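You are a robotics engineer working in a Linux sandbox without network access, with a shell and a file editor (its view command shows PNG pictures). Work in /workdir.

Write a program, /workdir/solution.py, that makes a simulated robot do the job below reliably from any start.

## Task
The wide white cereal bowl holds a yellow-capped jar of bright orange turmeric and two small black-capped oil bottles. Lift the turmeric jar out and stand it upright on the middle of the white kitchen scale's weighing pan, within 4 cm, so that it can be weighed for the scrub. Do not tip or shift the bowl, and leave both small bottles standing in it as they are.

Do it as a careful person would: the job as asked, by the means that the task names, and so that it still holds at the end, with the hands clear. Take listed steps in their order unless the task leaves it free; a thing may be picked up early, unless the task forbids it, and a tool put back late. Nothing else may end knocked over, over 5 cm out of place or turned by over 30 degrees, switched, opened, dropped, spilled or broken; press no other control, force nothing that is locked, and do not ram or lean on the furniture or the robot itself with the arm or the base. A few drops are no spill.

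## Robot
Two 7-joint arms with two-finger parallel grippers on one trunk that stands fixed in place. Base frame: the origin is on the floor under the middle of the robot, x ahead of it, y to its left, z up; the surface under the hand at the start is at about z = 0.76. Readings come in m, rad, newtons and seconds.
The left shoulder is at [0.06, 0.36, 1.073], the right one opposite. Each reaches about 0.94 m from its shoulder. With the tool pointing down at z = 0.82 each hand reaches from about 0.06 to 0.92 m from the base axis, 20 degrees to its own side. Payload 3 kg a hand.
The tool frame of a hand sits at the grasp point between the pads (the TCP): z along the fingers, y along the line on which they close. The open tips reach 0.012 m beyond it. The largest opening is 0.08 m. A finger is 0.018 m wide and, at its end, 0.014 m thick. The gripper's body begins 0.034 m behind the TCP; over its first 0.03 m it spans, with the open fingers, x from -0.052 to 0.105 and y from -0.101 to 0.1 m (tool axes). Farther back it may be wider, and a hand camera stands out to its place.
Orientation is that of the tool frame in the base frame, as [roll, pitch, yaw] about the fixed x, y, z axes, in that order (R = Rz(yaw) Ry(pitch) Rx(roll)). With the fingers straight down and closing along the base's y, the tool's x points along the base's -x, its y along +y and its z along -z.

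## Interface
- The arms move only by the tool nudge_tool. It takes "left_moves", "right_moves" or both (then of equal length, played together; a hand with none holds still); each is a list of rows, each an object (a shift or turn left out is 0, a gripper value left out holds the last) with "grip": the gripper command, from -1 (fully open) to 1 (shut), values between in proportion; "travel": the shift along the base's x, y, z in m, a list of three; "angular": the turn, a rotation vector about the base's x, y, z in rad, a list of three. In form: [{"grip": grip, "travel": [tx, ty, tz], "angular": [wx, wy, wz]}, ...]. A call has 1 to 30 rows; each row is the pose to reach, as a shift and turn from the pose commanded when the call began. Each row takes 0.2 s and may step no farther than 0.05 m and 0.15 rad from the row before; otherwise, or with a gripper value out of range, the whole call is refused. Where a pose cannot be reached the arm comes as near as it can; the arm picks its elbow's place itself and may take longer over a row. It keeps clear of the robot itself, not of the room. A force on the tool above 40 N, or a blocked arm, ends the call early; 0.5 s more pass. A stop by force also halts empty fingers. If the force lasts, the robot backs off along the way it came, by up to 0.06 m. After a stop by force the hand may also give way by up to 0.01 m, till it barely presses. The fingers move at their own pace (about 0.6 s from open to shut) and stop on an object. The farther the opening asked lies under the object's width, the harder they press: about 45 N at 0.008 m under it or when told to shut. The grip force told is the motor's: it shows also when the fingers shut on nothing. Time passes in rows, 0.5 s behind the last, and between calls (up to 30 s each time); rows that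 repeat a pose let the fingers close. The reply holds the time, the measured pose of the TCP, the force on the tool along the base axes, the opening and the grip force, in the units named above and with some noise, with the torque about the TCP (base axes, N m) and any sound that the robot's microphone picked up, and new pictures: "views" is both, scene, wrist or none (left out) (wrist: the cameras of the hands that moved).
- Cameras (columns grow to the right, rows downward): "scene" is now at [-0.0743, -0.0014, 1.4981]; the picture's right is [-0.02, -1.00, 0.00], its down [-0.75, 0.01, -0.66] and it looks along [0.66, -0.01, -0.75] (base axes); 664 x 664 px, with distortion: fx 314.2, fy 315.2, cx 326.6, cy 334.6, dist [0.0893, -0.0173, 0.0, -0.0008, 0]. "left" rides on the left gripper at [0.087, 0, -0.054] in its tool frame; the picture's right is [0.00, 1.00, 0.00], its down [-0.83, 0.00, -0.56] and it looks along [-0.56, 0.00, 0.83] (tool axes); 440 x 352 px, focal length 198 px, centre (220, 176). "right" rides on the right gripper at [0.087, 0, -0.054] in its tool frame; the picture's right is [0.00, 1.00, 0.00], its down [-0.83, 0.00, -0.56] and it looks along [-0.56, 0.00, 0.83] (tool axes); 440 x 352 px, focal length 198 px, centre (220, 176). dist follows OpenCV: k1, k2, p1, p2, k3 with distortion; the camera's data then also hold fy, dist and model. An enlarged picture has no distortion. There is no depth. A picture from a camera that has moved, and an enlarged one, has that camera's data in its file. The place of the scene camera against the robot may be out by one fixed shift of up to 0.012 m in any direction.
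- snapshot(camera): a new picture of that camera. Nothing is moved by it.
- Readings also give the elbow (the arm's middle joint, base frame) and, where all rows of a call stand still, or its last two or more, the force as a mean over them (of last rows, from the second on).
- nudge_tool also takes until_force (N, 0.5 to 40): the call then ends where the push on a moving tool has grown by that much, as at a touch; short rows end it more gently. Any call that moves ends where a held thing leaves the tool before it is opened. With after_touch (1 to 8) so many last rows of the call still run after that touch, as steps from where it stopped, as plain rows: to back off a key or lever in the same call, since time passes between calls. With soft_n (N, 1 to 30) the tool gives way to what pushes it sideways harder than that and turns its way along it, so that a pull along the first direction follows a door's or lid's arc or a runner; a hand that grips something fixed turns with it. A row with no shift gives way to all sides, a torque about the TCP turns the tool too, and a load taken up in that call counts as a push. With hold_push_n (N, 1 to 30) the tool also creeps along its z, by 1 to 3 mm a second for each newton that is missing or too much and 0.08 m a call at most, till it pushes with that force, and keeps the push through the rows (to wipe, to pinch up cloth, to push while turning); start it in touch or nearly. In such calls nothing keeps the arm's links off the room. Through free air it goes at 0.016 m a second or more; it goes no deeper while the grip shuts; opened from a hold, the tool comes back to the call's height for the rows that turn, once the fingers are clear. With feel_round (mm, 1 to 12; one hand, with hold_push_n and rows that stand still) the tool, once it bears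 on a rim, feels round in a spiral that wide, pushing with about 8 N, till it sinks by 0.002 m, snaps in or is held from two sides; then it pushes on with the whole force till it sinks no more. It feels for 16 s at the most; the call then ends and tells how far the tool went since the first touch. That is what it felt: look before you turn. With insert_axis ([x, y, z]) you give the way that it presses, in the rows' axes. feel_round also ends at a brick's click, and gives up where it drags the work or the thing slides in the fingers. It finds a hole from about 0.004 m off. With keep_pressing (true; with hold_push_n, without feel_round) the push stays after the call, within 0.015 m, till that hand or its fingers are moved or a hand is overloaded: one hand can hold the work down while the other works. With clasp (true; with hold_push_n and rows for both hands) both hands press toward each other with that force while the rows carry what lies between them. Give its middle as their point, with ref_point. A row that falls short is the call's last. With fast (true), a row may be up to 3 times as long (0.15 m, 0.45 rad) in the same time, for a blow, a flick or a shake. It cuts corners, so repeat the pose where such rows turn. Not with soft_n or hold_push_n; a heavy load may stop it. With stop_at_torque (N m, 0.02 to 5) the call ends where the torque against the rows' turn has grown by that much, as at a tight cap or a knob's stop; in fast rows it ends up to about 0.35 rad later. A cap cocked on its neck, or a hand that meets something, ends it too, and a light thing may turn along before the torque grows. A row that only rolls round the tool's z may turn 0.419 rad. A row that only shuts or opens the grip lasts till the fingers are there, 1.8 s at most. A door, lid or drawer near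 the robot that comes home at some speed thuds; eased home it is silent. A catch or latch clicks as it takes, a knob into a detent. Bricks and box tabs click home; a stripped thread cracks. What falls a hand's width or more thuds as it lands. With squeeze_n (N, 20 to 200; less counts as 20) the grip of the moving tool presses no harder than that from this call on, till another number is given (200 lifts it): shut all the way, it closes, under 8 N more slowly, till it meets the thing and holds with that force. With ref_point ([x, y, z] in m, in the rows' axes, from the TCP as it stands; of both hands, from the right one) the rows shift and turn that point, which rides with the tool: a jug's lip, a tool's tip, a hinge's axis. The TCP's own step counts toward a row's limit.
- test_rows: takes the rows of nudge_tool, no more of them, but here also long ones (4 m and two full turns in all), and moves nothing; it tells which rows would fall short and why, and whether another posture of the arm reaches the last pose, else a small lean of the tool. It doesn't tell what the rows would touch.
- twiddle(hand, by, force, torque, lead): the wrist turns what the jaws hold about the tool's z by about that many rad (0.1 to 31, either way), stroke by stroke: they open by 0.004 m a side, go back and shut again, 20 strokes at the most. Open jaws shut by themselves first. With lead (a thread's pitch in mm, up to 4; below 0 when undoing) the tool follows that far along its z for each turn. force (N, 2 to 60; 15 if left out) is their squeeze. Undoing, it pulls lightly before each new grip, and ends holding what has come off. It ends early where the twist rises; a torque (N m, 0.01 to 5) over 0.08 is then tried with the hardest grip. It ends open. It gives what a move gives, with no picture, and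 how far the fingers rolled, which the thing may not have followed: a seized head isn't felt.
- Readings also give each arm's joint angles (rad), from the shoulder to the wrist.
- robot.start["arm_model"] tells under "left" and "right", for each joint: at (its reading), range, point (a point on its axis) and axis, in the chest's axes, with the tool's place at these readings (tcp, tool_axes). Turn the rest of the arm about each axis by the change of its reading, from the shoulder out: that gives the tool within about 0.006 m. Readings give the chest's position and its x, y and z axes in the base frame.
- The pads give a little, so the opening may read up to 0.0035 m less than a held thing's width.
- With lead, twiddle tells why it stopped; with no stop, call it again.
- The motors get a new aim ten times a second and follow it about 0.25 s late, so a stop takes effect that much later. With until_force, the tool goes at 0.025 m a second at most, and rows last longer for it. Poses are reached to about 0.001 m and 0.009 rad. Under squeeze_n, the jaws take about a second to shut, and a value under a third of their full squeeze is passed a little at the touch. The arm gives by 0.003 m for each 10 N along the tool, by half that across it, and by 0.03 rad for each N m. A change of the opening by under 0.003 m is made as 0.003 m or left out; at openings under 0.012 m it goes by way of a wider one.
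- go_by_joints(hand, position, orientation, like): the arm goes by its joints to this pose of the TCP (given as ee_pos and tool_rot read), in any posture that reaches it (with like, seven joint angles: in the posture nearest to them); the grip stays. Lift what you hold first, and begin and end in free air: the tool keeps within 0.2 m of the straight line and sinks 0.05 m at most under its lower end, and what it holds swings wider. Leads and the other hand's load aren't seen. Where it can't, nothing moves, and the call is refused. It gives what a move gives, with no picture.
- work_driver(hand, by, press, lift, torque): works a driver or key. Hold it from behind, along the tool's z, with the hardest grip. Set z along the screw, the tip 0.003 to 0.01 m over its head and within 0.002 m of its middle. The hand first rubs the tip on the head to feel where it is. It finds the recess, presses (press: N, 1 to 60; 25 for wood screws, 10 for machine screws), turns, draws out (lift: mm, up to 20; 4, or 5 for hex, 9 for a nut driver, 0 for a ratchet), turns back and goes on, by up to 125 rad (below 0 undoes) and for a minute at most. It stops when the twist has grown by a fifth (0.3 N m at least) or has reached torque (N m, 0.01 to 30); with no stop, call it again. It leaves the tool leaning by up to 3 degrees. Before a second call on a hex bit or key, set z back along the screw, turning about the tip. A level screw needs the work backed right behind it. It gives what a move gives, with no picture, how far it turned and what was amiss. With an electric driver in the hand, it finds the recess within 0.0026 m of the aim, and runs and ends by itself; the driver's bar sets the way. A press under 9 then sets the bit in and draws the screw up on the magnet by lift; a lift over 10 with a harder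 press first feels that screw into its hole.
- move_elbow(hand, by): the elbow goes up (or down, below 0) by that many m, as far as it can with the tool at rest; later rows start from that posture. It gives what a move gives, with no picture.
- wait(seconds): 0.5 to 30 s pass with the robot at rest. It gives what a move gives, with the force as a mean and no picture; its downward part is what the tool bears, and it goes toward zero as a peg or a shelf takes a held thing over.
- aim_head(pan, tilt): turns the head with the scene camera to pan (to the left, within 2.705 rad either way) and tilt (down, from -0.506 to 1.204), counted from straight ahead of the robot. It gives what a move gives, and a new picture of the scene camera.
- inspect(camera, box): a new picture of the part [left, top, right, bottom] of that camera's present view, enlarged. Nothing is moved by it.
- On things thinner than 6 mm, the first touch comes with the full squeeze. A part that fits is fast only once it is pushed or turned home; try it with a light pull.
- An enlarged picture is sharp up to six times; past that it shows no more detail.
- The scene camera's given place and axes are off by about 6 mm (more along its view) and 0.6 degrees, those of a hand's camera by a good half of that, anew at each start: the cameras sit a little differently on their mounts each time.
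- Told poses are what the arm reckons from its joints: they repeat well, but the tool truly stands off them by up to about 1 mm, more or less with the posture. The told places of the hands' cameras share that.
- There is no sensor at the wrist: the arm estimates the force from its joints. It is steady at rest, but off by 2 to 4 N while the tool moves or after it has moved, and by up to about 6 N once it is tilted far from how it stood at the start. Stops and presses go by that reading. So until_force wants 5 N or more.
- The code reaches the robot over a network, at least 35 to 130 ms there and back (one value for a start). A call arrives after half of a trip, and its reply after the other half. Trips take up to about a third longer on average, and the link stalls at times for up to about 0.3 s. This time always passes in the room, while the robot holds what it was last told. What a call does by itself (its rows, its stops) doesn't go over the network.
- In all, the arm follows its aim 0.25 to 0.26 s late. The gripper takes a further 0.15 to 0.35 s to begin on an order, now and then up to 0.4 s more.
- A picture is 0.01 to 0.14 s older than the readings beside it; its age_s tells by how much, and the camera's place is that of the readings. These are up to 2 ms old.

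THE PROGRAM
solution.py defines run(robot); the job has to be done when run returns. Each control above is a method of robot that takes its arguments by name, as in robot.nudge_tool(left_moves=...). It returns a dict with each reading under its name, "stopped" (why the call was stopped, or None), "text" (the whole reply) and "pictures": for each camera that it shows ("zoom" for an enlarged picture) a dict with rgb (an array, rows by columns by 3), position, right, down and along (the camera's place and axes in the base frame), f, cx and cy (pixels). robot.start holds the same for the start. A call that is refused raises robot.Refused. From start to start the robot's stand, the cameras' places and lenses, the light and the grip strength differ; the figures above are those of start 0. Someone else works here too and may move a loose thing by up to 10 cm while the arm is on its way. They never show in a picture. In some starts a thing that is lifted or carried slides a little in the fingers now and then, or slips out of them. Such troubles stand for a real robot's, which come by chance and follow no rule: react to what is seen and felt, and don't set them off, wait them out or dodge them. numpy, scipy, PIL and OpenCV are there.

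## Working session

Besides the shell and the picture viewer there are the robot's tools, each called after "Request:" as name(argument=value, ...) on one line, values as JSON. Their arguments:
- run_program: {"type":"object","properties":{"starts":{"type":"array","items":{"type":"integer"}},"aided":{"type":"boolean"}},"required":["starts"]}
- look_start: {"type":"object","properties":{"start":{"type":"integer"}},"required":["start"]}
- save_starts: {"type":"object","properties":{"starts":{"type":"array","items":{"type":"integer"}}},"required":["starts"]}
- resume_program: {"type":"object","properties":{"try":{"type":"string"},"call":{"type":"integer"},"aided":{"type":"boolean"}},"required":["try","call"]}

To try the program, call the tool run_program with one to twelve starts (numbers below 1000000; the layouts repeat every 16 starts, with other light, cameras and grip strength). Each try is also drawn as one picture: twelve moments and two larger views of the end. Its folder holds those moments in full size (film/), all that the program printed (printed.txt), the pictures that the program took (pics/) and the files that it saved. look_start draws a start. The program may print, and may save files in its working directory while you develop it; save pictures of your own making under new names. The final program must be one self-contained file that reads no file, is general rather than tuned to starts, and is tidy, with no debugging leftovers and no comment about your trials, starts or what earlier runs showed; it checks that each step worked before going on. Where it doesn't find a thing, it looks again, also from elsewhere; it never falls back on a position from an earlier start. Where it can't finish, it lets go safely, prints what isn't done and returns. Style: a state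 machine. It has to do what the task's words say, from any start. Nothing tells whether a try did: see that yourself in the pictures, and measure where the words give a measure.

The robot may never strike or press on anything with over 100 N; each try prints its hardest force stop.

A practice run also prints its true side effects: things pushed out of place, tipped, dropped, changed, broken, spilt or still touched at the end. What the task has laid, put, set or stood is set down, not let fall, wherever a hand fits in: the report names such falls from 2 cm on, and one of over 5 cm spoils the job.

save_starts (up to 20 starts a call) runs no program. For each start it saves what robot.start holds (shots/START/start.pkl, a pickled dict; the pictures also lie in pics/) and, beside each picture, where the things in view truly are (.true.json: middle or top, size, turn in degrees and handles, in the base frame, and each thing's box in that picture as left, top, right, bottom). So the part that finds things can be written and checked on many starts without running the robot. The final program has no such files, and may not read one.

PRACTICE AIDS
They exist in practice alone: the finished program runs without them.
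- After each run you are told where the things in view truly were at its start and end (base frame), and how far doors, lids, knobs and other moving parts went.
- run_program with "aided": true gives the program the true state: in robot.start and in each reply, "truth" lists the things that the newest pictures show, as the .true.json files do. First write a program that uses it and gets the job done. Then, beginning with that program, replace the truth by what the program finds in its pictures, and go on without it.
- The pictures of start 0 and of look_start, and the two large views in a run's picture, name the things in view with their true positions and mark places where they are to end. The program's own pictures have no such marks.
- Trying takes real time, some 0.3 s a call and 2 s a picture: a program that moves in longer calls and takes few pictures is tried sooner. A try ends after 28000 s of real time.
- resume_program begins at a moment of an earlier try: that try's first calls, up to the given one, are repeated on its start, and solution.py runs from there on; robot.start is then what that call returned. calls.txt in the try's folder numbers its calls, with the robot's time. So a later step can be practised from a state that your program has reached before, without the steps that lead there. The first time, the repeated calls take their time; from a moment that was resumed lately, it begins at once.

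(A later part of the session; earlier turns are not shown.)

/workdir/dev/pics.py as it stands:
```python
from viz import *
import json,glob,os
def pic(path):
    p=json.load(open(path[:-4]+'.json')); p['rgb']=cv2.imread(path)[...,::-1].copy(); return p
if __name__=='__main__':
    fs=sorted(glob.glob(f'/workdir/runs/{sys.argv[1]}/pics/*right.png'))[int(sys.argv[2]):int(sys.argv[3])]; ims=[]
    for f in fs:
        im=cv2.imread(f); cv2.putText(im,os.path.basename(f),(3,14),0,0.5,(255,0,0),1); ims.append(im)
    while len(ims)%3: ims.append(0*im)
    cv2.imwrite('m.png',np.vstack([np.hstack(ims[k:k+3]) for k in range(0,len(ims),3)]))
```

Request:
run_program(starts=[100,1018])

```text
start 100: the program ran to its end; ended at 40 s after 25 calls; force stops 0; side effects: none; picture: runs/039_start100/film.png
truly, at the start (base frame, m): turmeric jar middle [0.48, 0.133, 0.82], turned -90.0 degrees; kitchen scale pan top [0.693, -0.125, 0.778], turned -90.0 degrees; cereal bowl middle [0.48, 0.15, 0.794], turned -90.0 degrees; lavender oil bottle middle [0.489, 0.168, 0.809], turned -87.0 degrees; tea tree oil bottle middle [0.458, 0.162, 0.812], turned -95.0 degrees; lid middle [0.481, 0.136, 0.864], turned -90.0 degrees; lid middle [0.489, 0.168, 0.843], turned -87.0 degrees; lid middle [0.458, 0.163, 0.846], turned -95.0 degrees; kitchen scale tare button middle [0.589, -0.18, 0.779], slid to -0.0 (shut 0.0, open 0.002); kitchen scale middle [0.675, -0.125, 0.769], turned -90.0 degrees; mixing spatula middle [0.67, 0.175, 0.762], turned -12.0 degrees; large measuring spoon middle [0.715, 0.308, 0.769], turned 20.0 degrees; quilted glass jar middle [0.711, 0.401, 0.811], turned -90.0 degrees; medium measuring spoon middle [0.709, 0.1, 0.766], turned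 7.0 degrees; small measuring spoon middle [0.691, 0.051, 0.765], turned -2.0 degrees; honey bottle middle [0.716, 0.491, 0.788], turned -66.0 degrees
truly, at the end (base frame, m): turmeric jar middle [0.699, -0.126, 0.828], turned -99.0 degrees; kitchen scale pan top [0.693, -0.125, 0.778], turned -90.0 degrees; cereal bowl middle [0.48, 0.15, 0.794], turned -90.0 degrees; lavender oil bottle middle [0.49, 0.167, 0.808], turned -86.0 degrees; tea tree oil bottle middle [0.46, 0.156, 0.808], turned -96.0 degrees; lid middle [0.46, 0.155, 0.843], turned -96.0 degrees; lid middle [0.489, 0.166, 0.843], turned -86.0 degrees; mixing spatula middle [0.67, 0.175, 0.762], turned -12.0 degrees; medium measuring spoon middle [0.709, 0.1, 0.766], turned 7.0 degrees; small measuring spoon middle [0.691, 0.051, 0.765], turned -2.0 degrees; vanilla extract bottle middle [0.66, 0.695, 0.811], turned -78.0 degrees; large measuring spoon middle [0.715, 0.308, 0.769], turned 20.0 degrees; quilted glass jar middle [0.711, 0.401, 0.811], turned -90.0 degrees; metal screw band middle [0.685, 0.598, 0.768], turned -60.0 degrees; honey bottle middle [0.716, 0.491, 0.788], turned -66.0 degrees; flat metal lid middle [0.685, 0.598, 0.761], turned -76.0 degrees
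truly, parts that move: kitchen scale tare button slides from 0 (shut) to 2 (open) mm: -0 at the start, -0 to -0 on the way, -0 at the end
Done: the turmeric jar stands on the middle of the scale's pan.

start 1018: the program ran to its end; ended at 40 s after 25 calls; force stops 0; side effects: none; picture: runs/039_start1018/film.png
truly, at the start (base frame, m): turmeric jar middle [0.48, 0.133, 0.82], turned -90.0 degrees; kitchen scale pan top [0.693, -0.125, 0.778], turned -90.0 degrees; cereal bowl middle [0.48, 0.15, 0.794], turned -90.0 degrees; lavender oil bottle middle [0.489, 0.168, 0.809], turned -87.0 degrees; tea tree oil bottle middle [0.458, 0.162, 0.812], turned -95.0 degrees; lid middle [0.481, 0.136, 0.864], turned -90.0 degrees; lid middle [0.458, 0.163, 0.846], turned -95.0 degrees; lid middle [0.489, 0.168, 0.843], turned -87.0 degrees; kitchen scale tare button middle [0.589, -0.18, 0.779], slid to -0.0 (shut 0.0, open 0.002); mixing spatula middle [0.67, 0.175, 0.762], turned -12.0 degrees; kitchen scale middle [0.675, -0.125, 0.769], turned -90.0 degrees; quilted glass jar middle [0.711, 0.401, 0.811], turned -90.0 degrees; large measuring spoon middle [0.715, 0.308, 0.769], turned 20.0 degrees; medium measuring spoon middle [0.709, 0.1, 0.766], turned 7.0 degrees; small measuring spoon middle [0.691, 0.051, 0.765], turned -2.0 degrees; honey bottle middle [0.716, 0.491, 0.788], turned -66.0 degrees
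truly, at the end (base frame, m): turmeric jar middle [0.693, -0.128, 0.828], turned -100.0 degrees; kitchen scale pan top [0.693, -0.125, 0.778], turned -90.0 degrees; cereal bowl middle [0.48, 0.15, 0.794], turned -90.0 degrees; lavender oil bottle middle [0.489, 0.167, 0.808], turned -86.0 degrees; tea tree oil bottle middle [0.46, 0.156, 0.809], turned -95.0 degrees; lid middle [0.46, 0.153, 0.843], turned -95.0 degrees; lid middle [0.489, 0.166, 0.843], turned -86.0 degrees; vanilla cap middle [0.66, 0.695, 0.858], turned -78.0 degrees; mixing spatula middle [0.67, 0.175, 0.762], turned -12.0 degrees; medium measuring spoon middle [0.709, 0.1, 0.766], turned 7.0 degrees; small measuring spoon middle [0.691, 0.051, 0.765], turned -2.0 degrees; vanilla extract bottle middle [0.66, 0.695, 0.811], turned -78.0 degrees; large measuring spoon middle [0.715, 0.308, 0.769], turned 20.0 degrees; quilted glass jar middle [0.711, 0.401, 0.811], turned -90.0 degrees; metal screw band middle [0.685, 0.598, 0.768], turned -60.0 degrees; honey bottle middle [0.716, 0.491, 0.788], turned -66.0 degrees
truly, parts that move: kitchen scale tare button slides from 0 (shut) to 2 (open) mm: -0 at the start, -0 to -0 on the way, -0 at the end
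Done: the turmeric jar stands on the middle of the scale's pan.
```

Request:
run_program(starts=[20000,20101,20202,20303,20404,20505,20606,20707,20808,20909,21010,21111])

```text
start 20000: the program ran to its end; ended at 43 s after 25 calls; force stops 0; side effects: none; picture: runs/040_start20000/film.png
truly, at the start (base frame, m): turmeric jar middle [0.53, 0.084, 0.82], turned -90.0 degrees; kitchen scale pan top [0.743, -0.175, 0.778], turned -90.0 degrees; cereal bowl middle [0.53, 0.1, 0.794], turned -90.0 degrees; lavender oil bottle middle [0.539, 0.119, 0.809], turned -87.0 degrees; tea tree oil bottle middle [0.508, 0.113, 0.812], turned -95.0 degrees; lid middle [0.531, 0.086, 0.864], turned -90.0 degrees; lid middle [0.539, 0.118, 0.843], turned -87.0 degrees; lid middle [0.508, 0.113, 0.846], turned -95.0 degrees; kitchen scale tare button middle [0.639, -0.23, 0.779], slid to -0.0 (shut 0.0, open 0.002); mixing spatula middle [0.72, 0.125, 0.762], turned -12.0 degrees; quilted glass jar middle [0.761, 0.351, 0.811], turned -90.0 degrees; large measuring spoon middle [0.765, 0.258, 0.769], turned 20.0 degrees; kitchen scale middle [0.725, -0.175, 0.769], turned -90.0 degrees; second window handle middle [0.476, -0.629, 1.327], turned to 0.0 degrees (shut 0.0, open 90.0); medium measuring spoon middle [0.759, 0.05, 0.766], turned 7.0 degrees; honey bottle middle [0.766, 0.441, 0.788], turned -66.0 degrees
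truly, at the end (base frame, m): turmeric jar middle [0.743, -0.178, 0.828], turned -106.0 degrees; kitchen scale pan top [0.743, -0.175, 0.778], turned -90.0 degrees; cereal bowl middle [0.53, 0.1, 0.794], turned -90.0 degrees; lavender oil bottle middle [0.54, 0.117, 0.808], turned -86.0 degrees; tea tree oil bottle middle [0.511, 0.105, 0.808], turned -106.0 degrees; lid middle [0.511, 0.105, 0.843], turned -106.0 degrees; lid middle [0.54, 0.115, 0.843], turned -86.0 degrees; mixing spatula middle [0.72, 0.125, 0.762], turned -12.0 degrees; vanilla cap middle [0.71, 0.645, 0.858], turned -78.0 degrees; medium measuring spoon middle [0.759, 0.05, 0.766], turned 7.0 degrees; small measuring spoon middle [0.741, 0.001, 0.765], turned -2.0 degrees; large measuring spoon middle [0.765, 0.258, 0.769], turned 20.0 degrees; quilted glass jar middle [0.761, 0.351, 0.811], turned -90.0 degrees; vanilla extract bottle middle [0.71, 0.645, 0.811], turned -78.0 degrees
truly, parts that move: kitchen scale tare button slides from 0 (shut) to 2 (open) mm: -0 at the start, -0 to -0 on the way, -0 at the end; second window handle turns from 0 (shut) to 90 (open) degrees: 0 at the start, 0 to 0 on the way, 0 at the end
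Done: the turmeric jar stands on the middle of the scale's pan.

start 20101: the program ran to its end; ended at 40 s after 25 calls; force stops 0; side effects: none; picture: runs/040_start20101/film.png
truly, at the start (base frame, m): turmeric jar middle [0.53, 0.133, 0.82], turned -90.0 degrees; kitchen scale pan top [0.743, -0.125, 0.778], turned -90.0 degrees; cereal bowl middle [0.53, 0.15, 0.794], turned -90.0 degrees; lavender oil bottle middle [0.539, 0.168, 0.809], turned -87.0 degrees; tea tree oil bottle middle [0.508, 0.162, 0.812], turned -95.0 degrees; lid middle [0.539, 0.168, 0.843], turned -87.0 degrees; lid middle [0.531, 0.136, 0.864], turned -90.0 degrees; lid middle [0.508, 0.163, 0.846], turned -95.0 degrees; kitchen scale tare button middle [0.639, -0.18, 0.779], slid to -0.0 (shut 0.0, open 0.002); quilted glass jar middle [0.761, 0.401, 0.811], turned -90.0 degrees; large measuring spoon middle [0.765, 0.308, 0.769], turned 20.0 degrees; mixing spatula middle [0.72, 0.175, 0.762], turned -12.0 degrees; kitchen scale middle [0.725, -0.125, 0.769], turned -90.0 degrees; honey bottle middle [0.766, 0.491, 0.788], turned -66.0 degrees; medium measuring spoon middle [0.759, 0.1, 0.766], turned 7.0 degrees; small measuring spoon middle [0.741, 0.051, 0.765], turned -2.0 degrees
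truly, at the end (base frame, m): turmeric jar middle [0.744, -0.125, 0.828], turned -103.0 degrees; kitchen scale pan top [0.743, -0.125, 0.778], turned -90.0 degrees; cereal bowl middle [0.53, 0.15, 0.794], turned -90.0 degrees; lavender oil bottle middle [0.541, 0.167, 0.809], turned -86.0 degrees; tea tree oil bottle middle [0.511, 0.156, 0.809], turned -100.0 degrees; lid middle [0.512, 0.153, 0.843], turned -100.0 degrees; lid middle [0.541, 0.165, 0.843], turned -86.0 degrees; mixing spatula middle [0.72, 0.175, 0.762], turned -12.0 degrees; vanilla cap middle [0.71, 0.695, 0.858], turned -78.0 degrees; medium measuring spoon middle [0.759, 0.1, 0.766], turned 7.0 degrees; large measuring spoon middle [0.765, 0.308, 0.769], turned 20.0 degrees; small measuring spoon middle [0.741, 0.051, 0.765], turned -2.0 degrees; quilted glass jar middle [0.761, 0.401, 0.811], turned -90.0 degrees; vanilla extract bottle middle [0.71, 0.695, 0.811], turned -78.0 degrees
truly, parts that move: kitchen scale tare button slides from 0 (shut) to 2 (open) mm: -0 at the start, -0 to -0 on the way, -0 at the end
Done: the turmeric jar stands on the middle of the scale's pan.

start 20202: the program ran to its end; ended at 43 s after 25 calls; force stops 0; side effects: none; picture: runs/040_start20202/film.png
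truly, at the start (base frame, m): turmeric jar middle [0.48, 0.133, 0.82], turned -90.0 degrees; kitchen scale pan top [0.693, -0.125, 0.778], turned -90.0 degrees; cereal bowl middle [0.48, 0.15, 0.794], turned -90.0 degrees; lavender oil bottle middle [0.489, 0.168, 0.809], turned -87.0 degrees; tea tree oil bottle middle [0.458, 0.162, 0.812], turned -95.0 degrees; lid middle [0.481, 0.136, 0.864], turned -90.0 degrees; lid middle [0.489, 0.168, 0.843], turned -87.0 degrees; lid middle [0.458, 0.163, 0.846], turned -95.0 degrees; kitchen scale tare button middle [0.589, -0.18, 0.779], slid to -0.0 (shut 0.0, open 0.002); kitchen scale middle [0.675, -0.125, 0.769], turned -90.0 degrees; mixing spatula middle [0.67, 0.175, 0.762], turned -12.0 degrees; medium measuring spoon middle [0.709, 0.1, 0.766], turned 7.0 degrees; large measuring spoon middle [0.715, 0.308, 0.769], turned 20.0 degrees; quilted glass jar middle [0.711, 0.401, 0.811], turned -90.0 degrees; small measuring spoon middle [0.691, 0.051, 0.765], turned -2.0 degrees; honey bottle middle [0.716, 0.491, 0.788], turned -66.0 degrees
truly, at the end (base frame, m): turmeric jar middle [0.694, -0.129, 0.828], turned -102.0 degrees; kitchen scale pan top [0.693, -0.125, 0.778], turned -90.0 degrees; cereal bowl middle [0.48, 0.15, 0.794], turned -90.0 degrees; lavender oil bottle middle [0.49, 0.167, 0.808], turned -86.0 degrees; tea tree oil bottle middle [0.461, 0.156, 0.808], turned -100.0 degrees; lid middle [0.46, 0.155, 0.843], turned -100.0 degrees; lid middle [0.49, 0.165, 0.843], turned -86.0 degrees; mixing spatula middle [0.67, 0.175, 0.762], turned -12.0 degrees; medium measuring spoon middle [0.709, 0.1, 0.766], turned 7.0 degrees; small measuring spoon middle [0.691, 0.051, 0.765], turned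 -2.0 degrees; vanilla extract bottle middle [0.66, 0.695, 0.811], turned -78.0 degrees; large measuring spoon middle [0.715, 0.308, 0.769], turned 20.0 degrees; quilted glass jar middle [0.711, 0.401, 0.811], turned -90.0 degrees; metal screw band middle [0.685, 0.598, 0.768], turned -60.0 degrees; honey bottle middle [0.716, 0.491, 0.788], turned -66.0 degrees; flat metal lid middle [0.685, 0.598, 0.761], turned -76.0 degrees
truly, parts that move: kitchen scale tare button slides from 0 (shut) to 2 (open) mm: -0 at the start, -0 to -0 on the way, -0 at the end
Done: the turmeric jar stands on the middle of the scale's pan.

start 20303: the program ran to its end; ended at 42 s after 25 calls; force stops 0; side effects: none; picture: runs/040_start20303/film.png
truly, at the start (base frame, m): turmeric jar middle [0.53, 0.133, 0.82], turned -90.0 degrees; kitchen scale pan top [0.743, -0.125, 0.778], turned -90.0 degrees; cereal bowl middle [0.53, 0.15, 0.794], turned -90.0 degrees; lavender oil bottle middle [0.539, 0.168, 0.809], turned -87.0 degrees; tea tree oil bottle middle [0.508, 0.162, 0.812], turned -95.0 degrees; lid middle [0.531, 0.136, 0.864], turned -90.0 degrees; lid middle [0.508, 0.163, 0.846], turned -95.0 degrees; lid middle [0.539, 0.168, 0.843], turned -87.0 degrees; kitchen scale tare button middle [0.639, -0.18, 0.779], slid to -0.0 (shut 0.0, open 0.002); mixing spatula middle [0.72, 0.175, 0.762], turned -12.0 degrees; kitchen scale middle [0.725, -0.125, 0.769], turned -90.0 degrees; large measuring spoon middle [0.765, 0.308, 0.769], turned 20.0 degrees; medium measuring spoon middle [0.759, 0.1, 0.766], turned 7.0 degrees; quilted glass jar middle [0.761, 0.401, 0.811], turned -90.0 degrees; small measuring spoon middle [0.741, 0.051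, 0.765], turned -2.0 degrees; honey bottle middle [0.766, 0.491, 0.788], turned -66.0 degrees
truly, at the end (base frame, m): turmeric jar middle [0.745, -0.126, 0.828], turned -98.0 degrees; kitchen scale pan top [0.743, -0.125, 0.778], turned -90.0 degrees; cereal bowl middle [0.53, 0.15, 0.794], turned -90.0 degrees; lavender oil bottle middle [0.54, 0.167, 0.809], turned -86.0 degrees; tea tree oil bottle middle [0.511, 0.156, 0.809], turned -98.0 degrees; lid middle [0.512, 0.154, 0.843], turned -98.0 degrees; lid middle [0.541, 0.165, 0.843], turned -86.0 degrees; mixing spatula middle [0.72, 0.175, 0.762], turned -12.0 degrees; medium measuring spoon middle [0.759, 0.1, 0.766], turned 7.0 degrees; large measuring spoon middle [0.765, 0.308, 0.769], turned 20.0 degrees; small measuring spoon middle [0.741, 0.051, 0.765], turned -2.0 degrees; quilted glass jar middle [0.761, 0.401, 0.811], turned -90.0 degrees; vanilla extract bottle middle [0.71, 0.695, 0.811], turned -78.0 degrees
truly, parts that move: kitchen scale tare button slides from 0 (shut) to 2 (open) mm: -0 at the start, -0 to -0 on the way, -0 at the end
Done: the turmeric jar stands on the middle of the scale's pan.

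start 20404: the program ran to its end; ended at 41 s after 25 calls; force stops 0; side effects: none; picture: runs/040_start20404/film.png
truly, at the start (base frame, m): turmeric jar middle [0.48, 0.133, 0.82], turned -90.0 degrees; kitchen scale pan top [0.693, -0.125, 0.778], turned -90.0 degrees; cereal bowl middle [0.48, 0.15, 0.794], turned -90.0 degrees; lavender oil bottle middle [0.489, 0.168, 0.809], turned -87.0 degrees; tea tree oil bottle middle [0.458, 0.162, 0.812], turned -95.0 degrees; lid middle [0.481, 0.136, 0.864], turned -90.0 degrees; lid middle [0.489, 0.168, 0.843], turned -87.0 degrees; lid middle [0.458, 0.163, 0.846], turned -95.0 degrees; kitchen scale tare button middle [0.589, -0.18, 0.779], slid to -0.0 (shut 0.0, open 0.002); kitchen scale middle [0.675, -0.125, 0.769], turned -90.0 degrees; mixing spatula middle [0.67, 0.175, 0.762], turned -12.0 degrees; large measuring spoon middle [0.715, 0.308, 0.769], turned 20.0 degrees; quilted glass jar middle [0.711, 0.401, 0.811], turned -90.0 degrees; medium measuring spoon middle [0.709, 0.1, 0.766], turned 7.0 degrees; small measuring spoon middle [0.691, 0.051, 0.765], turned -2.0 degrees; honey bottle middle [0.716, 0.491, 0.788], turned -66.0 degrees
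truly, at the end (base frame, m): turmeric jar middle [0.694, -0.128, 0.828], turned -98.0 degrees; kitchen scale pan top [0.693, -0.125, 0.778], turned -90.0 degrees; cereal bowl middle [0.48, 0.15, 0.794], turned -90.0 degrees; lavender oil bottle middle [0.49, 0.167, 0.809], turned -85.0 degrees; tea tree oil bottle middle [0.461, 0.156, 0.809], turned -99.0 degrees; lid middle [0.462, 0.153, 0.843], turned -99.0 degrees; lid middle [0.491, 0.165, 0.843], turned -85.0 degrees; mixing spatula middle [0.67, 0.175, 0.762], turned -12.0 degrees; medium measuring spoon middle [0.709, 0.1, 0.766], turned 7.0 degrees; vanilla extract bottle middle [0.66, 0.695, 0.811], turned -78.0 degrees; small measuring spoon middle [0.691, 0.051, 0.765], turned -2.0 degrees; large measuring spoon middle [0.715, 0.308, 0.769], turned 20.0 degrees; quilted glass jar middle [0.711, 0.401, 0.811], turned -90.0 degrees; metal screw band middle [0.685, 0.598, 0.768], turned -60.0 degrees; honey bottle middle [0.716, 0.491, 0.788], turned -66.0 degrees; flat metal lid middle [0.685, 0.598, 0.761], turned -76.0 degrees
truly, parts that move: kitchen scale tare button slides from 0 (shut) to 2 (open) mm: -0 at the start, -0 to -0 on the way, -0 at the end
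Done: the turmeric jar stands on the middle of the scale's pan.

start 20505: the program ran to its end; ended at 44 s after 25 calls; force stops 0; side effects: none; picture: runs/040_start20505/film.png
truly, at the start (base frame, m): turmeric jar middle [0.53, 0.083, 0.82], turned -90.0 degrees; kitchen scale pan top [0.743, -0.175, 0.778], turned -90.0 degrees; cereal bowl middle [0.53, 0.1, 0.794], turned -90.0 degrees; lavender oil bottle middle [0.539, 0.118, 0.809], turned -87.0 degrees; tea tree oil bottle middle [0.508, 0.112, 0.812], turned -95.0 degrees; lid middle [0.531, 0.086, 0.864], turned -90.0 degrees; lid middle [0.508, 0.113, 0.846], turned -95.0 degrees; lid middle [0.539, 0.118, 0.843], turned -87.0 degrees; kitchen scale tare button middle [0.639, -0.23, 0.779], slid to -0.0 (shut 0.0, open 0.002); mixing spatula middle [0.72, 0.125, 0.762], turned -12.0 degrees; kitchen scale middle [0.725, -0.175, 0.769], turned -90.0 degrees; medium measuring spoon middle [0.759, 0.05, 0.766], turned 7.0 degrees; small measuring spoon middle [0.741, 0.001, 0.765], turned -2.0 degrees; large measuring spoon middle [0.765, 0.258, 0.769], turned 20.0 degrees; quilted glass jar middle [0.761, 0.351, 0.811], turned -90.0 degrees; honey bottle middle [0.766, 0.441, 0.788], turned -66.0 degrees
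truly, at the end (base frame, m): turmeric jar middle [0.743, -0.177, 0.828], turned -102.0 degrees; kitchen scale pan top [0.743, -0.175, 0.778], turned -90.0 degrees; cereal bowl middle [0.53, 0.1, 0.794], turned -90.0 degrees; lavender oil bottle middle [0.539, 0.117, 0.808], turned -86.0 degrees; tea tree oil bottle middle [0.51, 0.106, 0.809], turned -95.0 degrees; lid middle [0.51, 0.103, 0.843], turned -95.0 degrees; lid middle [0.538, 0.116, 0.843], turned -86.0 degrees; mixing spatula middle [0.72, 0.125, 0.762], turned -12.0 degrees; vanilla cap middle [0.71, 0.645, 0.858], turned -78.0 degrees; medium measuring spoon middle [0.759, 0.05, 0.766], turned 7.0 degrees; large measuring spoon middle [0.765, 0.258, 0.769], turned 20.0 degrees; small measuring spoon middle [0.741, 0.001, 0.765], turned -2.0 degrees; quilted glass jar middle [0.761, 0.351, 0.811], turned -90.0 degrees; vanilla extract bottle middle [0.71, 0.645, 0.811], turned -78.0 degrees
truly, parts that move: kitchen scale tare button slides from 0 (shut) to 2 (open) mm: -0 at the start, -0 to -0 on the way, -0 at the end
Done: the turmeric jar stands on the middle of the scale's pan.

start 20606: the program ran to its end; ended at 43 s after 28 calls; force stops 0; side effects: none; picture: runs/040_start20606/film.png
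truly, at the start (base frame, m): turmeric jar middle [0.53, 0.133, 0.82], turned -90.0 degrees; kitchen scale pan top [0.743, -0.125, 0.778], turned -90.0 degrees; cereal bowl middle [0.53, 0.15, 0.794], turned -90.0 degrees; lavender oil bottle middle [0.539, 0.168, 0.809], turned -87.0 degrees; tea tree oil bottle middle [0.508, 0.162, 0.812], turned -95.0 degrees; lid middle [0.531, 0.136, 0.864], turned -90.0 degrees; lid middle [0.539, 0.168, 0.843], turned -87.0 degrees; kitchen scale tare button middle [0.639, -0.18, 0.779], slid to -0.0 (shut 0.0, open 0.002); lid middle [0.508, 0.163, 0.846], turned -95.0 degrees; mixing spatula middle [0.72, 0.175, 0.762], turned -12.0 degrees; kitchen scale middle [0.725, -0.125, 0.769], turned -90.0 degrees; large measuring spoon middle [0.765, 0.308, 0.769], turned 20.0 degrees; quilted glass jar middle [0.761, 0.401, 0.811], turned -90.0 degrees; medium measuring spoon middle [0.759, 0.1, 0.766], turned 7.0 degrees; small measuring spoon middle [0.741, 0.051, 0.765], turned -2.0 degrees; honey bottle middle [0.766, 0.491, 0.788], turned -66.0 degrees
truly, at the end (base frame, m): turmeric jar middle [0.744, -0.128, 0.828], turned -102.0 degrees; kitchen scale pan top [0.743, -0.125, 0.778], turned -90.0 degrees; cereal bowl middle [0.53, 0.15, 0.794], turned -90.0 degrees; lavender oil bottle middle [0.54, 0.167, 0.808], turned -86.0 degrees; tea tree oil bottle middle [0.511, 0.156, 0.808], turned -100.0 degrees; lid middle [0.511, 0.154, 0.843], turned -100.0 degrees; lid middle [0.541, 0.165, 0.843], turned -86.0 degrees; mixing spatula middle [0.72, 0.175, 0.762], turned -12.0 degrees; vanilla cap middle [0.71, 0.695, 0.858], turned -78.0 degrees; medium measuring spoon middle [0.759, 0.1, 0.766], turned 7.0 degrees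; small measuring spoon middle [0.741, 0.051, 0.765], turned -2.0 degrees; large measuring spoon middle [0.765, 0.308, 0.769], turned 20.0 degrees; quilted glass jar middle [0.761, 0.401, 0.811], turned -90.0 degrees; vanilla extract bottle middle [0.71, 0.695, 0.811], turned -78.0 degrees
truly, parts that move: kitchen scale tare button slides from 0 (shut) to 2 (open) mm: -0 at the start, -0 to -0 on the way, -0 at the end
Done: the turmeric jar stands on the middle of the scale's pan.

start 20707: the program ran to its end; ended at 61 s after 42 calls; force stops 0; side effects: none; picture: runs/040_start20707/film.png
truly, at the start (base frame, m): turmeric jar middle [0.53, 0.084, 0.82], turned -90.0 degrees; kitchen scale pan top [0.743, -0.175, 0.778], turned -90.0 degrees; cereal bowl middle [0.53, 0.1, 0.794], turned -90.0 degrees; lavender oil bottle middle [0.539, 0.119, 0.809], turned -87.0 degrees; tea tree oil bottle middle [0.508, 0.113, 0.812], turned -95.0 degrees; lid middle [0.531, 0.086, 0.864], turned -90.0 degrees; lid middle [0.539, 0.118, 0.843], turned -87.0 degrees; lid middle [0.508, 0.113, 0.846], turned -95.0 degrees; kitchen scale tare button middle [0.639, -0.23, 0.779], slid to -0.0 (shut 0.0, open 0.002); kitchen scale middle [0.725, -0.175, 0.769], turned -90.0 degrees; mixing spatula middle [0.72, 0.125, 0.762], turned -12.0 degrees; medium measuring spoon middle [0.759, 0.05, 0.766], turned 7.0 degrees; large measuring spoon middle [0.765, 0.258, 0.769], turned 20.0 degrees; small measuring spoon middle [0.741, 0.001, 0.765], turned -2.0 degrees; quilted glass jar middle [0.761, 0.351, 0.811], turned -90.0 degrees; honey bottle middle [0.766, 0.441, 0.788], turned -66.0 degrees
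truly, at the end (base frame, m): turmeric jar middle [0.744, -0.177, 0.828], turned -107.0 degrees; kitchen scale pan top [0.743, -0.175, 0.778], turned -90.0 degrees; cereal bowl middle [0.53, 0.1, 0.794], turned -90.0 degrees; lavender oil bottle middle [0.54, 0.117, 0.808], turned -88.0 degrees; tea tree oil bottle middle [0.511, 0.105, 0.808], turned -101.0 degrees; lid middle [0.511, 0.105, 0.843], turned -101.0 degrees; lid middle [0.54, 0.117, 0.842], turned -88.0 degrees; mixing spatula middle [0.72, 0.125, 0.762], turned -12.0 degrees; vanilla cap middle [0.71, 0.645, 0.858], turned -78.0 degrees; medium measuring spoon middle [0.759, 0.05, 0.766], turned 7.0 degrees; large measuring spoon middle [0.765, 0.258, 0.769], turned 20.0 degrees; small measuring spoon middle [0.741, 0.001, 0.765], turned -2.0 degrees; quilted glass jar middle [0.761, 0.351, 0.811], turned -90.0 degrees; vanilla extract bottle middle [0.71, 0.645, 0.811], turned -78.0 degrees
truly, parts that move: kitchen scale tare button slides from 0 (shut) to 2 (open) mm: -0 at the start, -0 to -0 on the way, -0 at the end
Done: the turmeric jar stands on the middle of the scale's pan.

start 20808: the program ran to its end; ended at 42 s after 25 calls; force stops 0; side effects: none; picture: runs/040_start20808/film.png
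truly, at the start (base frame, m): turmeric jar middle [0.53, 0.133, 0.82], turned -90.0 degrees; kitchen scale pan top [0.743, -0.125, 0.778], turned -90.0 degrees; cereal bowl middle [0.53, 0.15, 0.794], turned -90.0 degrees; lavender oil bottle middle [0.539, 0.168, 0.809], turned -87.0 degrees; tea tree oil bottle middle [0.508, 0.162, 0.812], turned -95.0 degrees; lid middle [0.531, 0.136, 0.864], turned -90.0 degrees; lid middle [0.508, 0.163, 0.846], turned -95.0 degrees; lid middle [0.539, 0.168, 0.843], turned -87.0 degrees; kitchen scale tare button middle [0.639, -0.18, 0.779], slid to -0.0 (shut 0.0, open 0.002); mixing spatula middle [0.72, 0.175, 0.762], turned -12.0 degrees; kitchen scale middle [0.725, -0.125, 0.769], turned -90.0 degrees; large measuring spoon middle [0.765, 0.308, 0.769], turned 20.0 degrees; medium measuring spoon middle [0.759, 0.1, 0.766], turned 7.0 degrees; quilted glass jar middle [0.761, 0.401, 0.811], turned -90.0 degrees; small measuring spoon middle [0.741, 0.051, 0.765], turned -2.0 degrees; honey bottle middle [0.766, 0.491, 0.788], turned -66.0 degrees
truly, at the end (base frame, m): turmeric jar middle [0.743, -0.127, 0.828], turned -100.0 degrees; kitchen scale pan top [0.743, -0.125, 0.778], turned -90.0 degrees; cereal bowl middle [0.53, 0.15, 0.794], turned -90.0 degrees; lavender oil bottle middle [0.539, 0.167, 0.808], turned -86.0 degrees; tea tree oil bottle middle [0.51, 0.156, 0.809], turned -95.0 degrees; lid middle [0.511, 0.153, 0.843], turned -95.0 degrees; lid middle [0.539, 0.166, 0.843], turned -86.0 degrees; mixing spatula middle [0.72, 0.175, 0.762], turned -12.0 degrees; vanilla cap middle [0.71, 0.695, 0.858], turned -78.0 degrees; medium measuring spoon middle [0.759, 0.1, 0.766], turned 7.0 degrees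; small measuring spoon middle [0.741, 0.051, 0.765], turned -2.0 degrees; large measuring spoon middle [0.765, 0.308, 0.769], turned 20.0 degrees; quilted glass jar middle [0.761, 0.401, 0.811], turned -90.0 degrees; vanilla extract bottle middle [0.71, 0.695, 0.811], turned -78.0 degrees
truly, parts that move: kitchen scale tare button slides from 0 (shut) to 2 (open) mm: -0 at the start, -0 to -0 on the way, -0 at the end
Done: the turmeric jar stands on the middle of the scale's pan.

start 20909: the program ran to its end; ended at 43 s after 25 calls; force stops 0; side effects: none; picture: runs/040_start20909/film.png
truly, at the start (base frame, m): turmeric jar middle [0.53, 0.133, 0.82], turned -90.0 degrees; kitchen scale pan top [0.743, -0.125, 0.778], turned -90.0 degrees; cereal bowl middle [0.53, 0.15, 0.794], turned -90.0 degrees; lavender oil bottle middle [0.539, 0.168, 0.809], turned -87.0 degrees; tea tree oil bottle middle [0.508, 0.162, 0.812], turned -95.0 degrees; lid middle [0.531, 0.136, 0.864], turned -90.0 degrees; lid middle [0.539, 0.168, 0.843], turned -87.0 degrees; lid middle [0.508, 0.163, 0.846], turned -95.0 degrees; kitchen scale tare button middle [0.639, -0.18, 0.779], slid to -0.0 (shut 0.0, open 0.002); mixing spatula middle [0.72, 0.175, 0.762], turned -12.0 degrees; medium measuring spoon middle [0.759, 0.1, 0.766], turned 7.0 degrees; kitchen scale middle [0.725, -0.125, 0.769], turned -90.0 degrees; small measuring spoon middle [0.741, 0.051, 0.765], turned -2.0 degrees; large measuring spoon middle [0.765, 0.308, 0.769], turned 20.0 degrees; quilted glass jar middle [0.761, 0.401, 0.811], turned -90.0 degrees; honey bottle middle [0.766, 0.491, 0.788], turned -66.0 degrees
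truly, at the end (base frame, m): turmeric jar middle [0.744, -0.127, 0.828], turned -99.0 degrees; kitchen scale pan top [0.743, -0.125, 0.778], turned -90.0 degrees; cereal bowl middle [0.53, 0.15, 0.794], turned -90.0 degrees; lavender oil bottle middle [0.541, 0.167, 0.809], turned -86.0 degrees; tea tree oil bottle middle [0.511, 0.156, 0.809], turned -98.0 degrees; lid middle [0.512, 0.153, 0.843], turned -98.0 degrees; lid middle [0.541, 0.165, 0.843], turned -86.0 degrees; mixing spatula middle [0.72, 0.175, 0.762], turned -12.0 degrees; medium measuring spoon middle [0.759, 0.1, 0.766], turned 7.0 degrees; small measuring spoon middle [0.741, 0.051, 0.765], turned -2.0 degrees; large measuring spoon middle [0.765, 0.308, 0.769], turned 20.0 degrees; quilted glass jar middle [0.761, 0.401, 0.811], turned -90.0 degrees; vanilla extract bottle middle [0.71, 0.695, 0.811], turned -78.0 degrees
truly, parts that move: kitchen scale tare button slides from 0 (shut) to 2 (open) mm: -0 at the start, -0 to -0 on the way, -0 at the end
Done: the turmeric jar stands on the middle of the scale's pan.

start 21010: the program ran to its end; ended at 41 s after 25 calls; force stops 0; side effects: none; picture: runs/040_start21010/film.png
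truly, at the start (base frame, m): turmeric jar middle [0.53, 0.133, 0.82], turned -90.0 degrees; kitchen scale pan top [0.743, -0.125, 0.778], turned -90.0 degrees; cereal bowl middle [0.53, 0.15, 0.794], turned -90.0 degrees; lavender oil bottle middle [0.539, 0.168, 0.809], turned -87.0 degrees; tea tree oil bottle middle [0.508, 0.162, 0.812], turned -95.0 degrees; lid middle [0.531, 0.136, 0.864], turned -90.0 degrees; lid middle [0.539, 0.168, 0.843], turned -87.0 degrees; lid middle [0.508, 0.163, 0.846], turned -95.0 degrees; kitchen scale tare button middle [0.639, -0.18, 0.779], slid to -0.0 (shut 0.0, open 0.002); mixing spatula middle [0.72, 0.175, 0.762], turned -12.0 degrees; medium measuring spoon middle [0.759, 0.1, 0.766], turned 7.0 degrees; kitchen scale middle [0.725, -0.125, 0.769], turned -90.0 degrees; large measuring spoon middle [0.765, 0.308, 0.769], turned 20.0 degrees; small measuring spoon middle [0.741, 0.051, 0.765], turned -2.0 degrees; quilted glass jar middle [0.761, 0.401, 0.811], turned -90.0 degrees; honey bottle middle [0.766, 0.491, 0.788], turned -66.0 degrees
truly, at the end (base frame, m): turmeric jar middle [0.744, -0.13, 0.828], turned -104.0 degrees; kitchen scale pan top [0.743, -0.125, 0.778], turned -90.0 degrees; cereal bowl middle [0.53, 0.15, 0.794], turned -90.0 degrees; lavender oil bottle middle [0.541, 0.166, 0.809], turned -86.0 degrees; tea tree oil bottle middle [0.511, 0.156, 0.809], turned -99.0 degrees; lid middle [0.512, 0.153, 0.843], turned -99.0 degrees; lid middle [0.541, 0.164, 0.843], turned -86.0 degrees; mixing spatula middle [0.72, 0.175, 0.762], turned -12.0 degrees; medium measuring spoon middle [0.759, 0.1, 0.766], turned 7.0 degrees; small measuring spoon middle [0.741, 0.051, 0.765], turned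 -2.0 degrees; large measuring spoon middle [0.765, 0.308, 0.769], turned 20.0 degrees; quilted glass jar middle [0.761, 0.401, 0.811], turned -90.0 degrees; vanilla extract bottle middle [0.71, 0.695, 0.811], turned -78.0 degrees
truly, parts that move: kitchen scale tare button slides from 0 (shut) to 2 (open) mm: -0 at the start, -0 to -0 on the way, -0 at the end
Done: the turmeric jar stands on the middle of the scale's pan.

start 21111: the program ran to its end; ended at 44 s after 25 calls; force stops 0; side effects: none; picture: runs/040_start21111/film.png
truly, at the start (base frame, m): turmeric jar middle [0.48, 0.133, 0.82], turned -90.0 degrees; kitchen scale pan top [0.693, -0.125, 0.778], turned -90.0 degrees; cereal bowl middle [0.48, 0.15, 0.794], turned -90.0 degrees; lavender oil bottle middle [0.489, 0.168, 0.809], turned -87.0 degrees; tea tree oil bottle middle [0.458, 0.162, 0.812], turned -95.0 degrees; kitchen scale tare button middle [0.589, -0.18, 0.779], slid to -0.0 (shut 0.0, open 0.002); lid middle [0.489, 0.168, 0.843], turned -87.0 degrees; lid middle [0.481, 0.136, 0.864], turned -90.0 degrees; lid middle [0.458, 0.163, 0.846], turned -95.0 degrees; kitchen scale middle [0.675, -0.125, 0.769], turned -90.0 degrees; quilted glass jar middle [0.711, 0.401, 0.811], turned -90.0 degrees; mixing spatula middle [0.67, 0.175, 0.762], turned -12.0 degrees; large measuring spoon middle [0.715, 0.308, 0.769], turned 20.0 degrees; medium measuring spoon middle [0.709, 0.1, 0.766], turned 7.0 degrees; honey bottle middle [0.716, 0.491, 0.788], turned -66.0 degrees; small measuring spoon middle [0.691, 0.051, 0.765], turned -2.0 degrees
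truly, at the end (base frame, m): turmeric jar middle [0.7, -0.127, 0.828], turned -98.0 degrees; kitchen scale pan top [0.693, -0.125, 0.778], turned -90.0 degrees; cereal bowl middle [0.48, 0.15, 0.794], turned -90.0 degrees; lavender oil bottle middle [0.49, 0.167, 0.808], turned -86.0 degrees; tea tree oil bottle middle [0.461, 0.156, 0.808], turned -92.0 degrees; lid middle [0.46, 0.156, 0.843], turned -92.0 degrees; lid middle [0.49, 0.166, 0.843], turned -86.0 degrees; vanilla cap middle [0.66, 0.695, 0.858], turned -78.0 degrees; mixing spatula middle [0.67, 0.175, 0.762], turned -12.0 degrees; medium measuring spoon middle [0.709, 0.1, 0.766], turned 7.0 degrees; vanilla extract bottle middle [0.66, 0.695, 0.811], turned -78.0 degrees; small measuring spoon middle [0.691, 0.051, 0.765], turned -2.0 degrees; large measuring spoon middle [0.715, 0.308, 0.769], turned 20.0 degrees; quilted glass jar middle [0.711, 0.401, 0.811], turned -90.0 degrees; metal screw band middle [0.685, 0.598, 0.768], turned -60.0 degrees; honey bottle middle [0.716, 0.491, 0.788], turned -66.0 degrees
truly, parts that move: kitchen scale tare button slides from 0 (shut) to 2 (open) mm: -0 at the start, -0 to -0 on the way, -0 at the end
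Done: the turmeric jar stands on the middle of the scale's pan.
```

```bash
cd /workdir && cmp solution.py dev/main.py && cmp solution.py runs/040_start20707/solution.py && echo "solution.py is the tested version"; cd dev && python pics.py 040_start20707 2 14; ls ../runs/040_start20606/pics/*.png | xargs -n1 basename | tr '\n' ' '; ls ../runs/040_start20505/pics/*.png | xargs -n1 basename | tr '\n' ' '
```

```text
solution.py is the tested version
000_left.png 000_right.png 000_scene.png 002_right.png 003_left.png 006_right.png 008_right.png 012_right.png 014_right.png 018_right.png 021_right.png 024_right.png 031_right.png 033_right.png 000_left.png 000_right.png 000_scene.png 002_right.png 005_right.png 008_right.png 011_right.png 014_right.png 017_right.png 020_right.png 027_right.png 029_right.png 
```

View /workdir/dev/m.png

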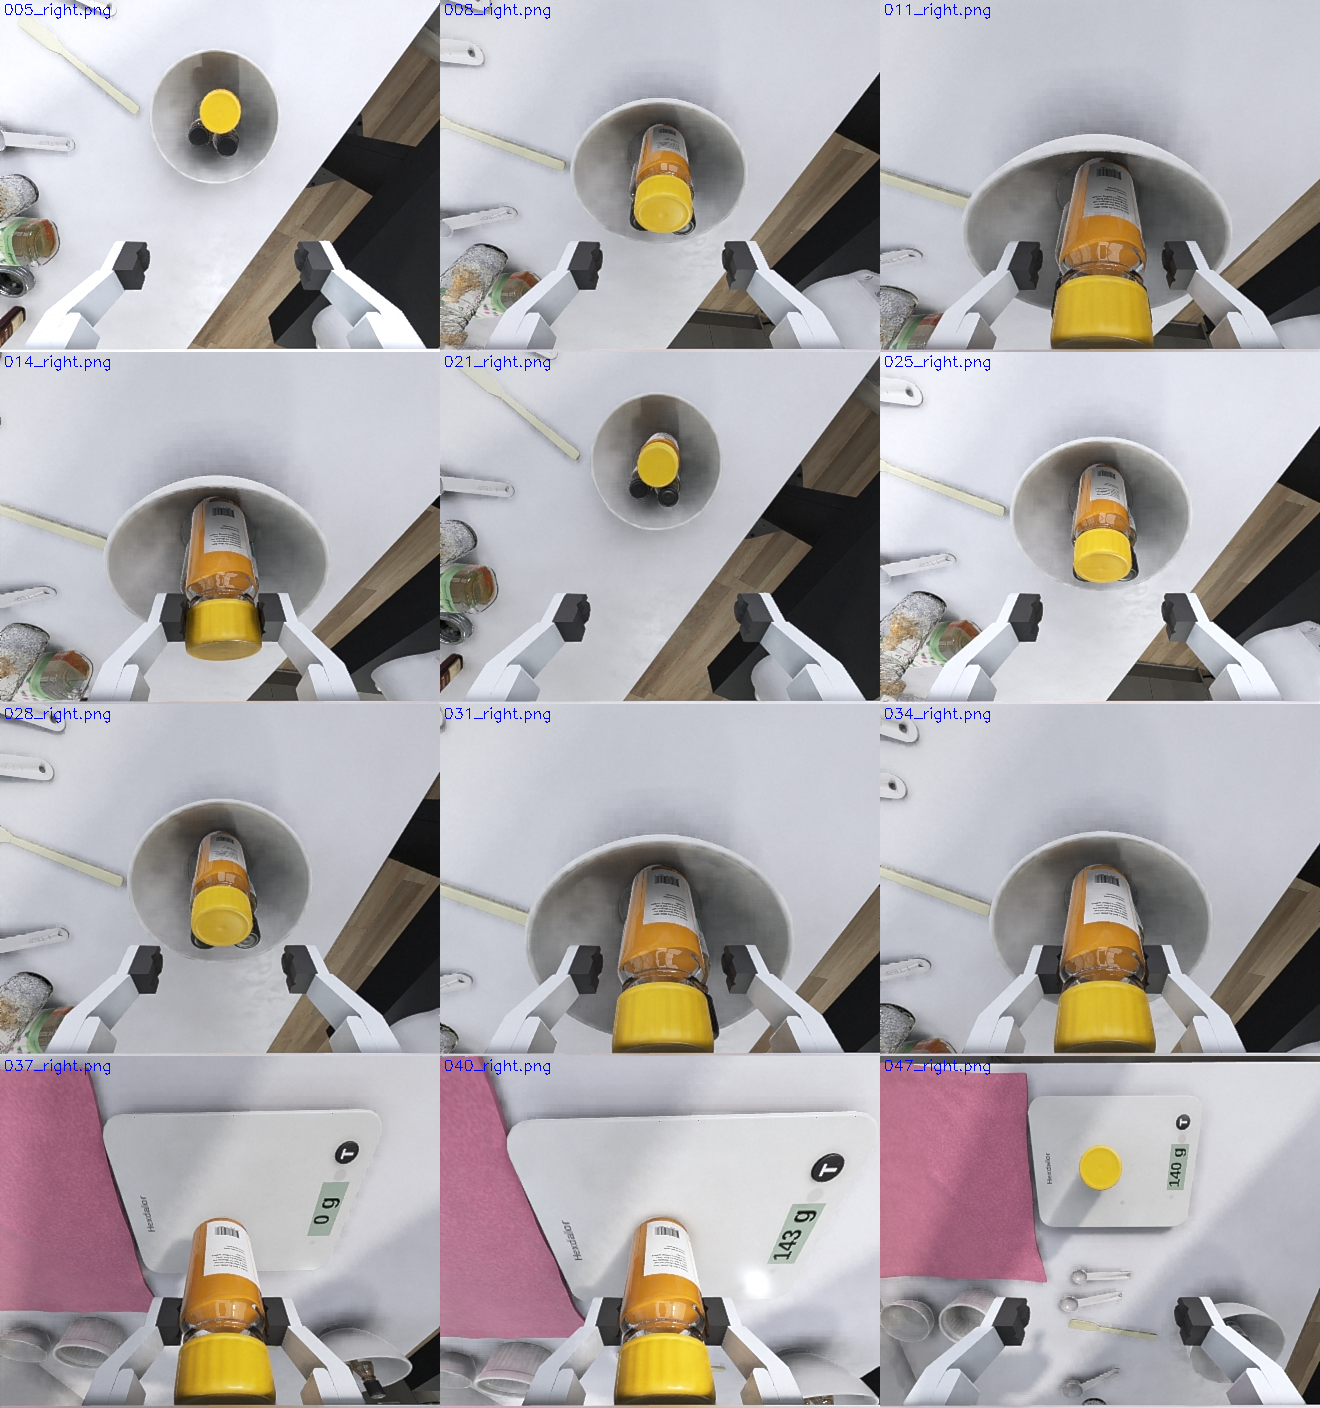

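View /workdir/runs/040_start20707/film.png

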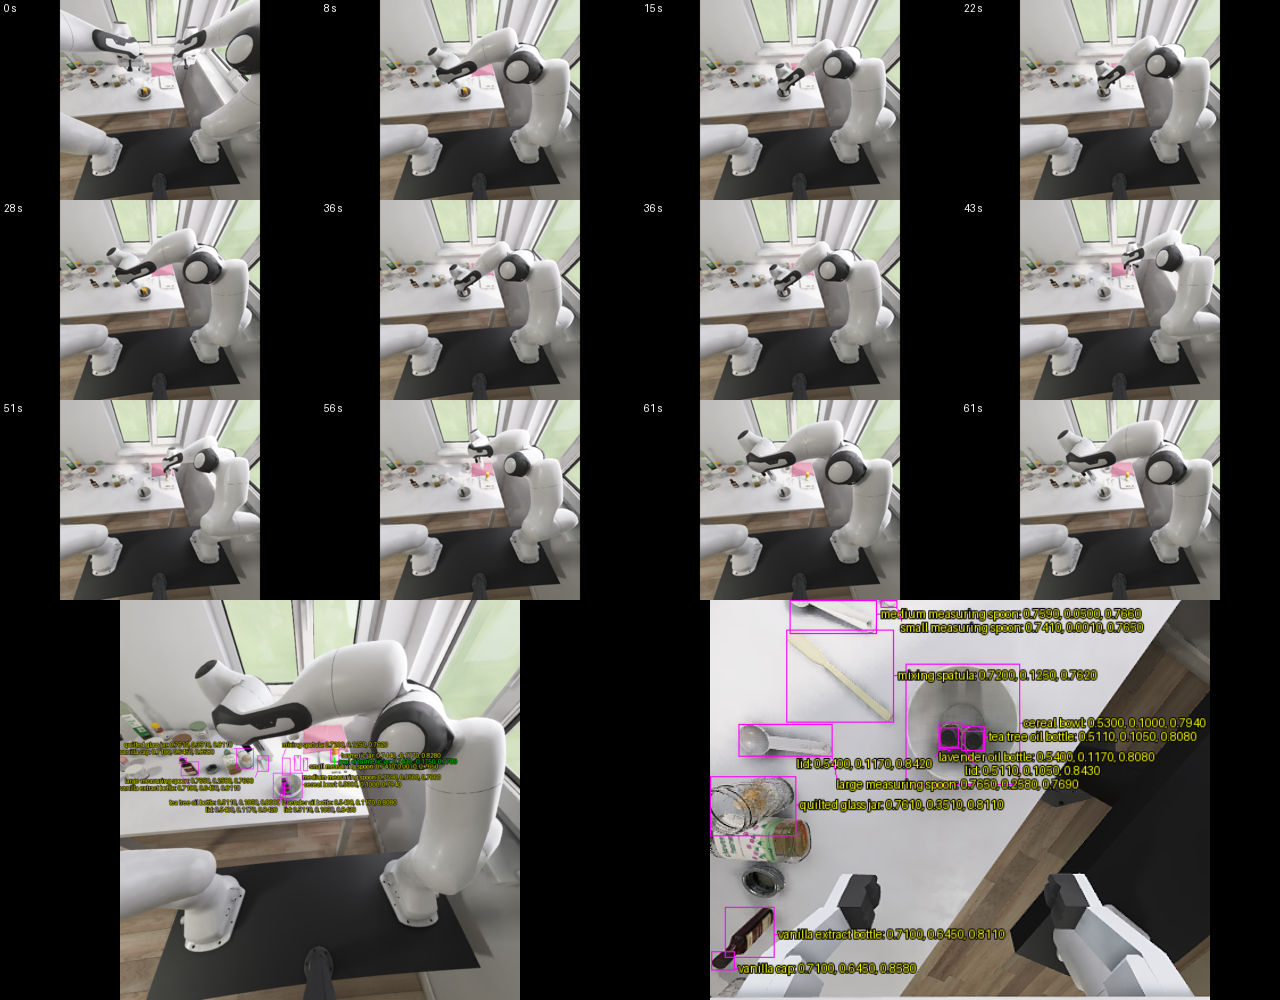

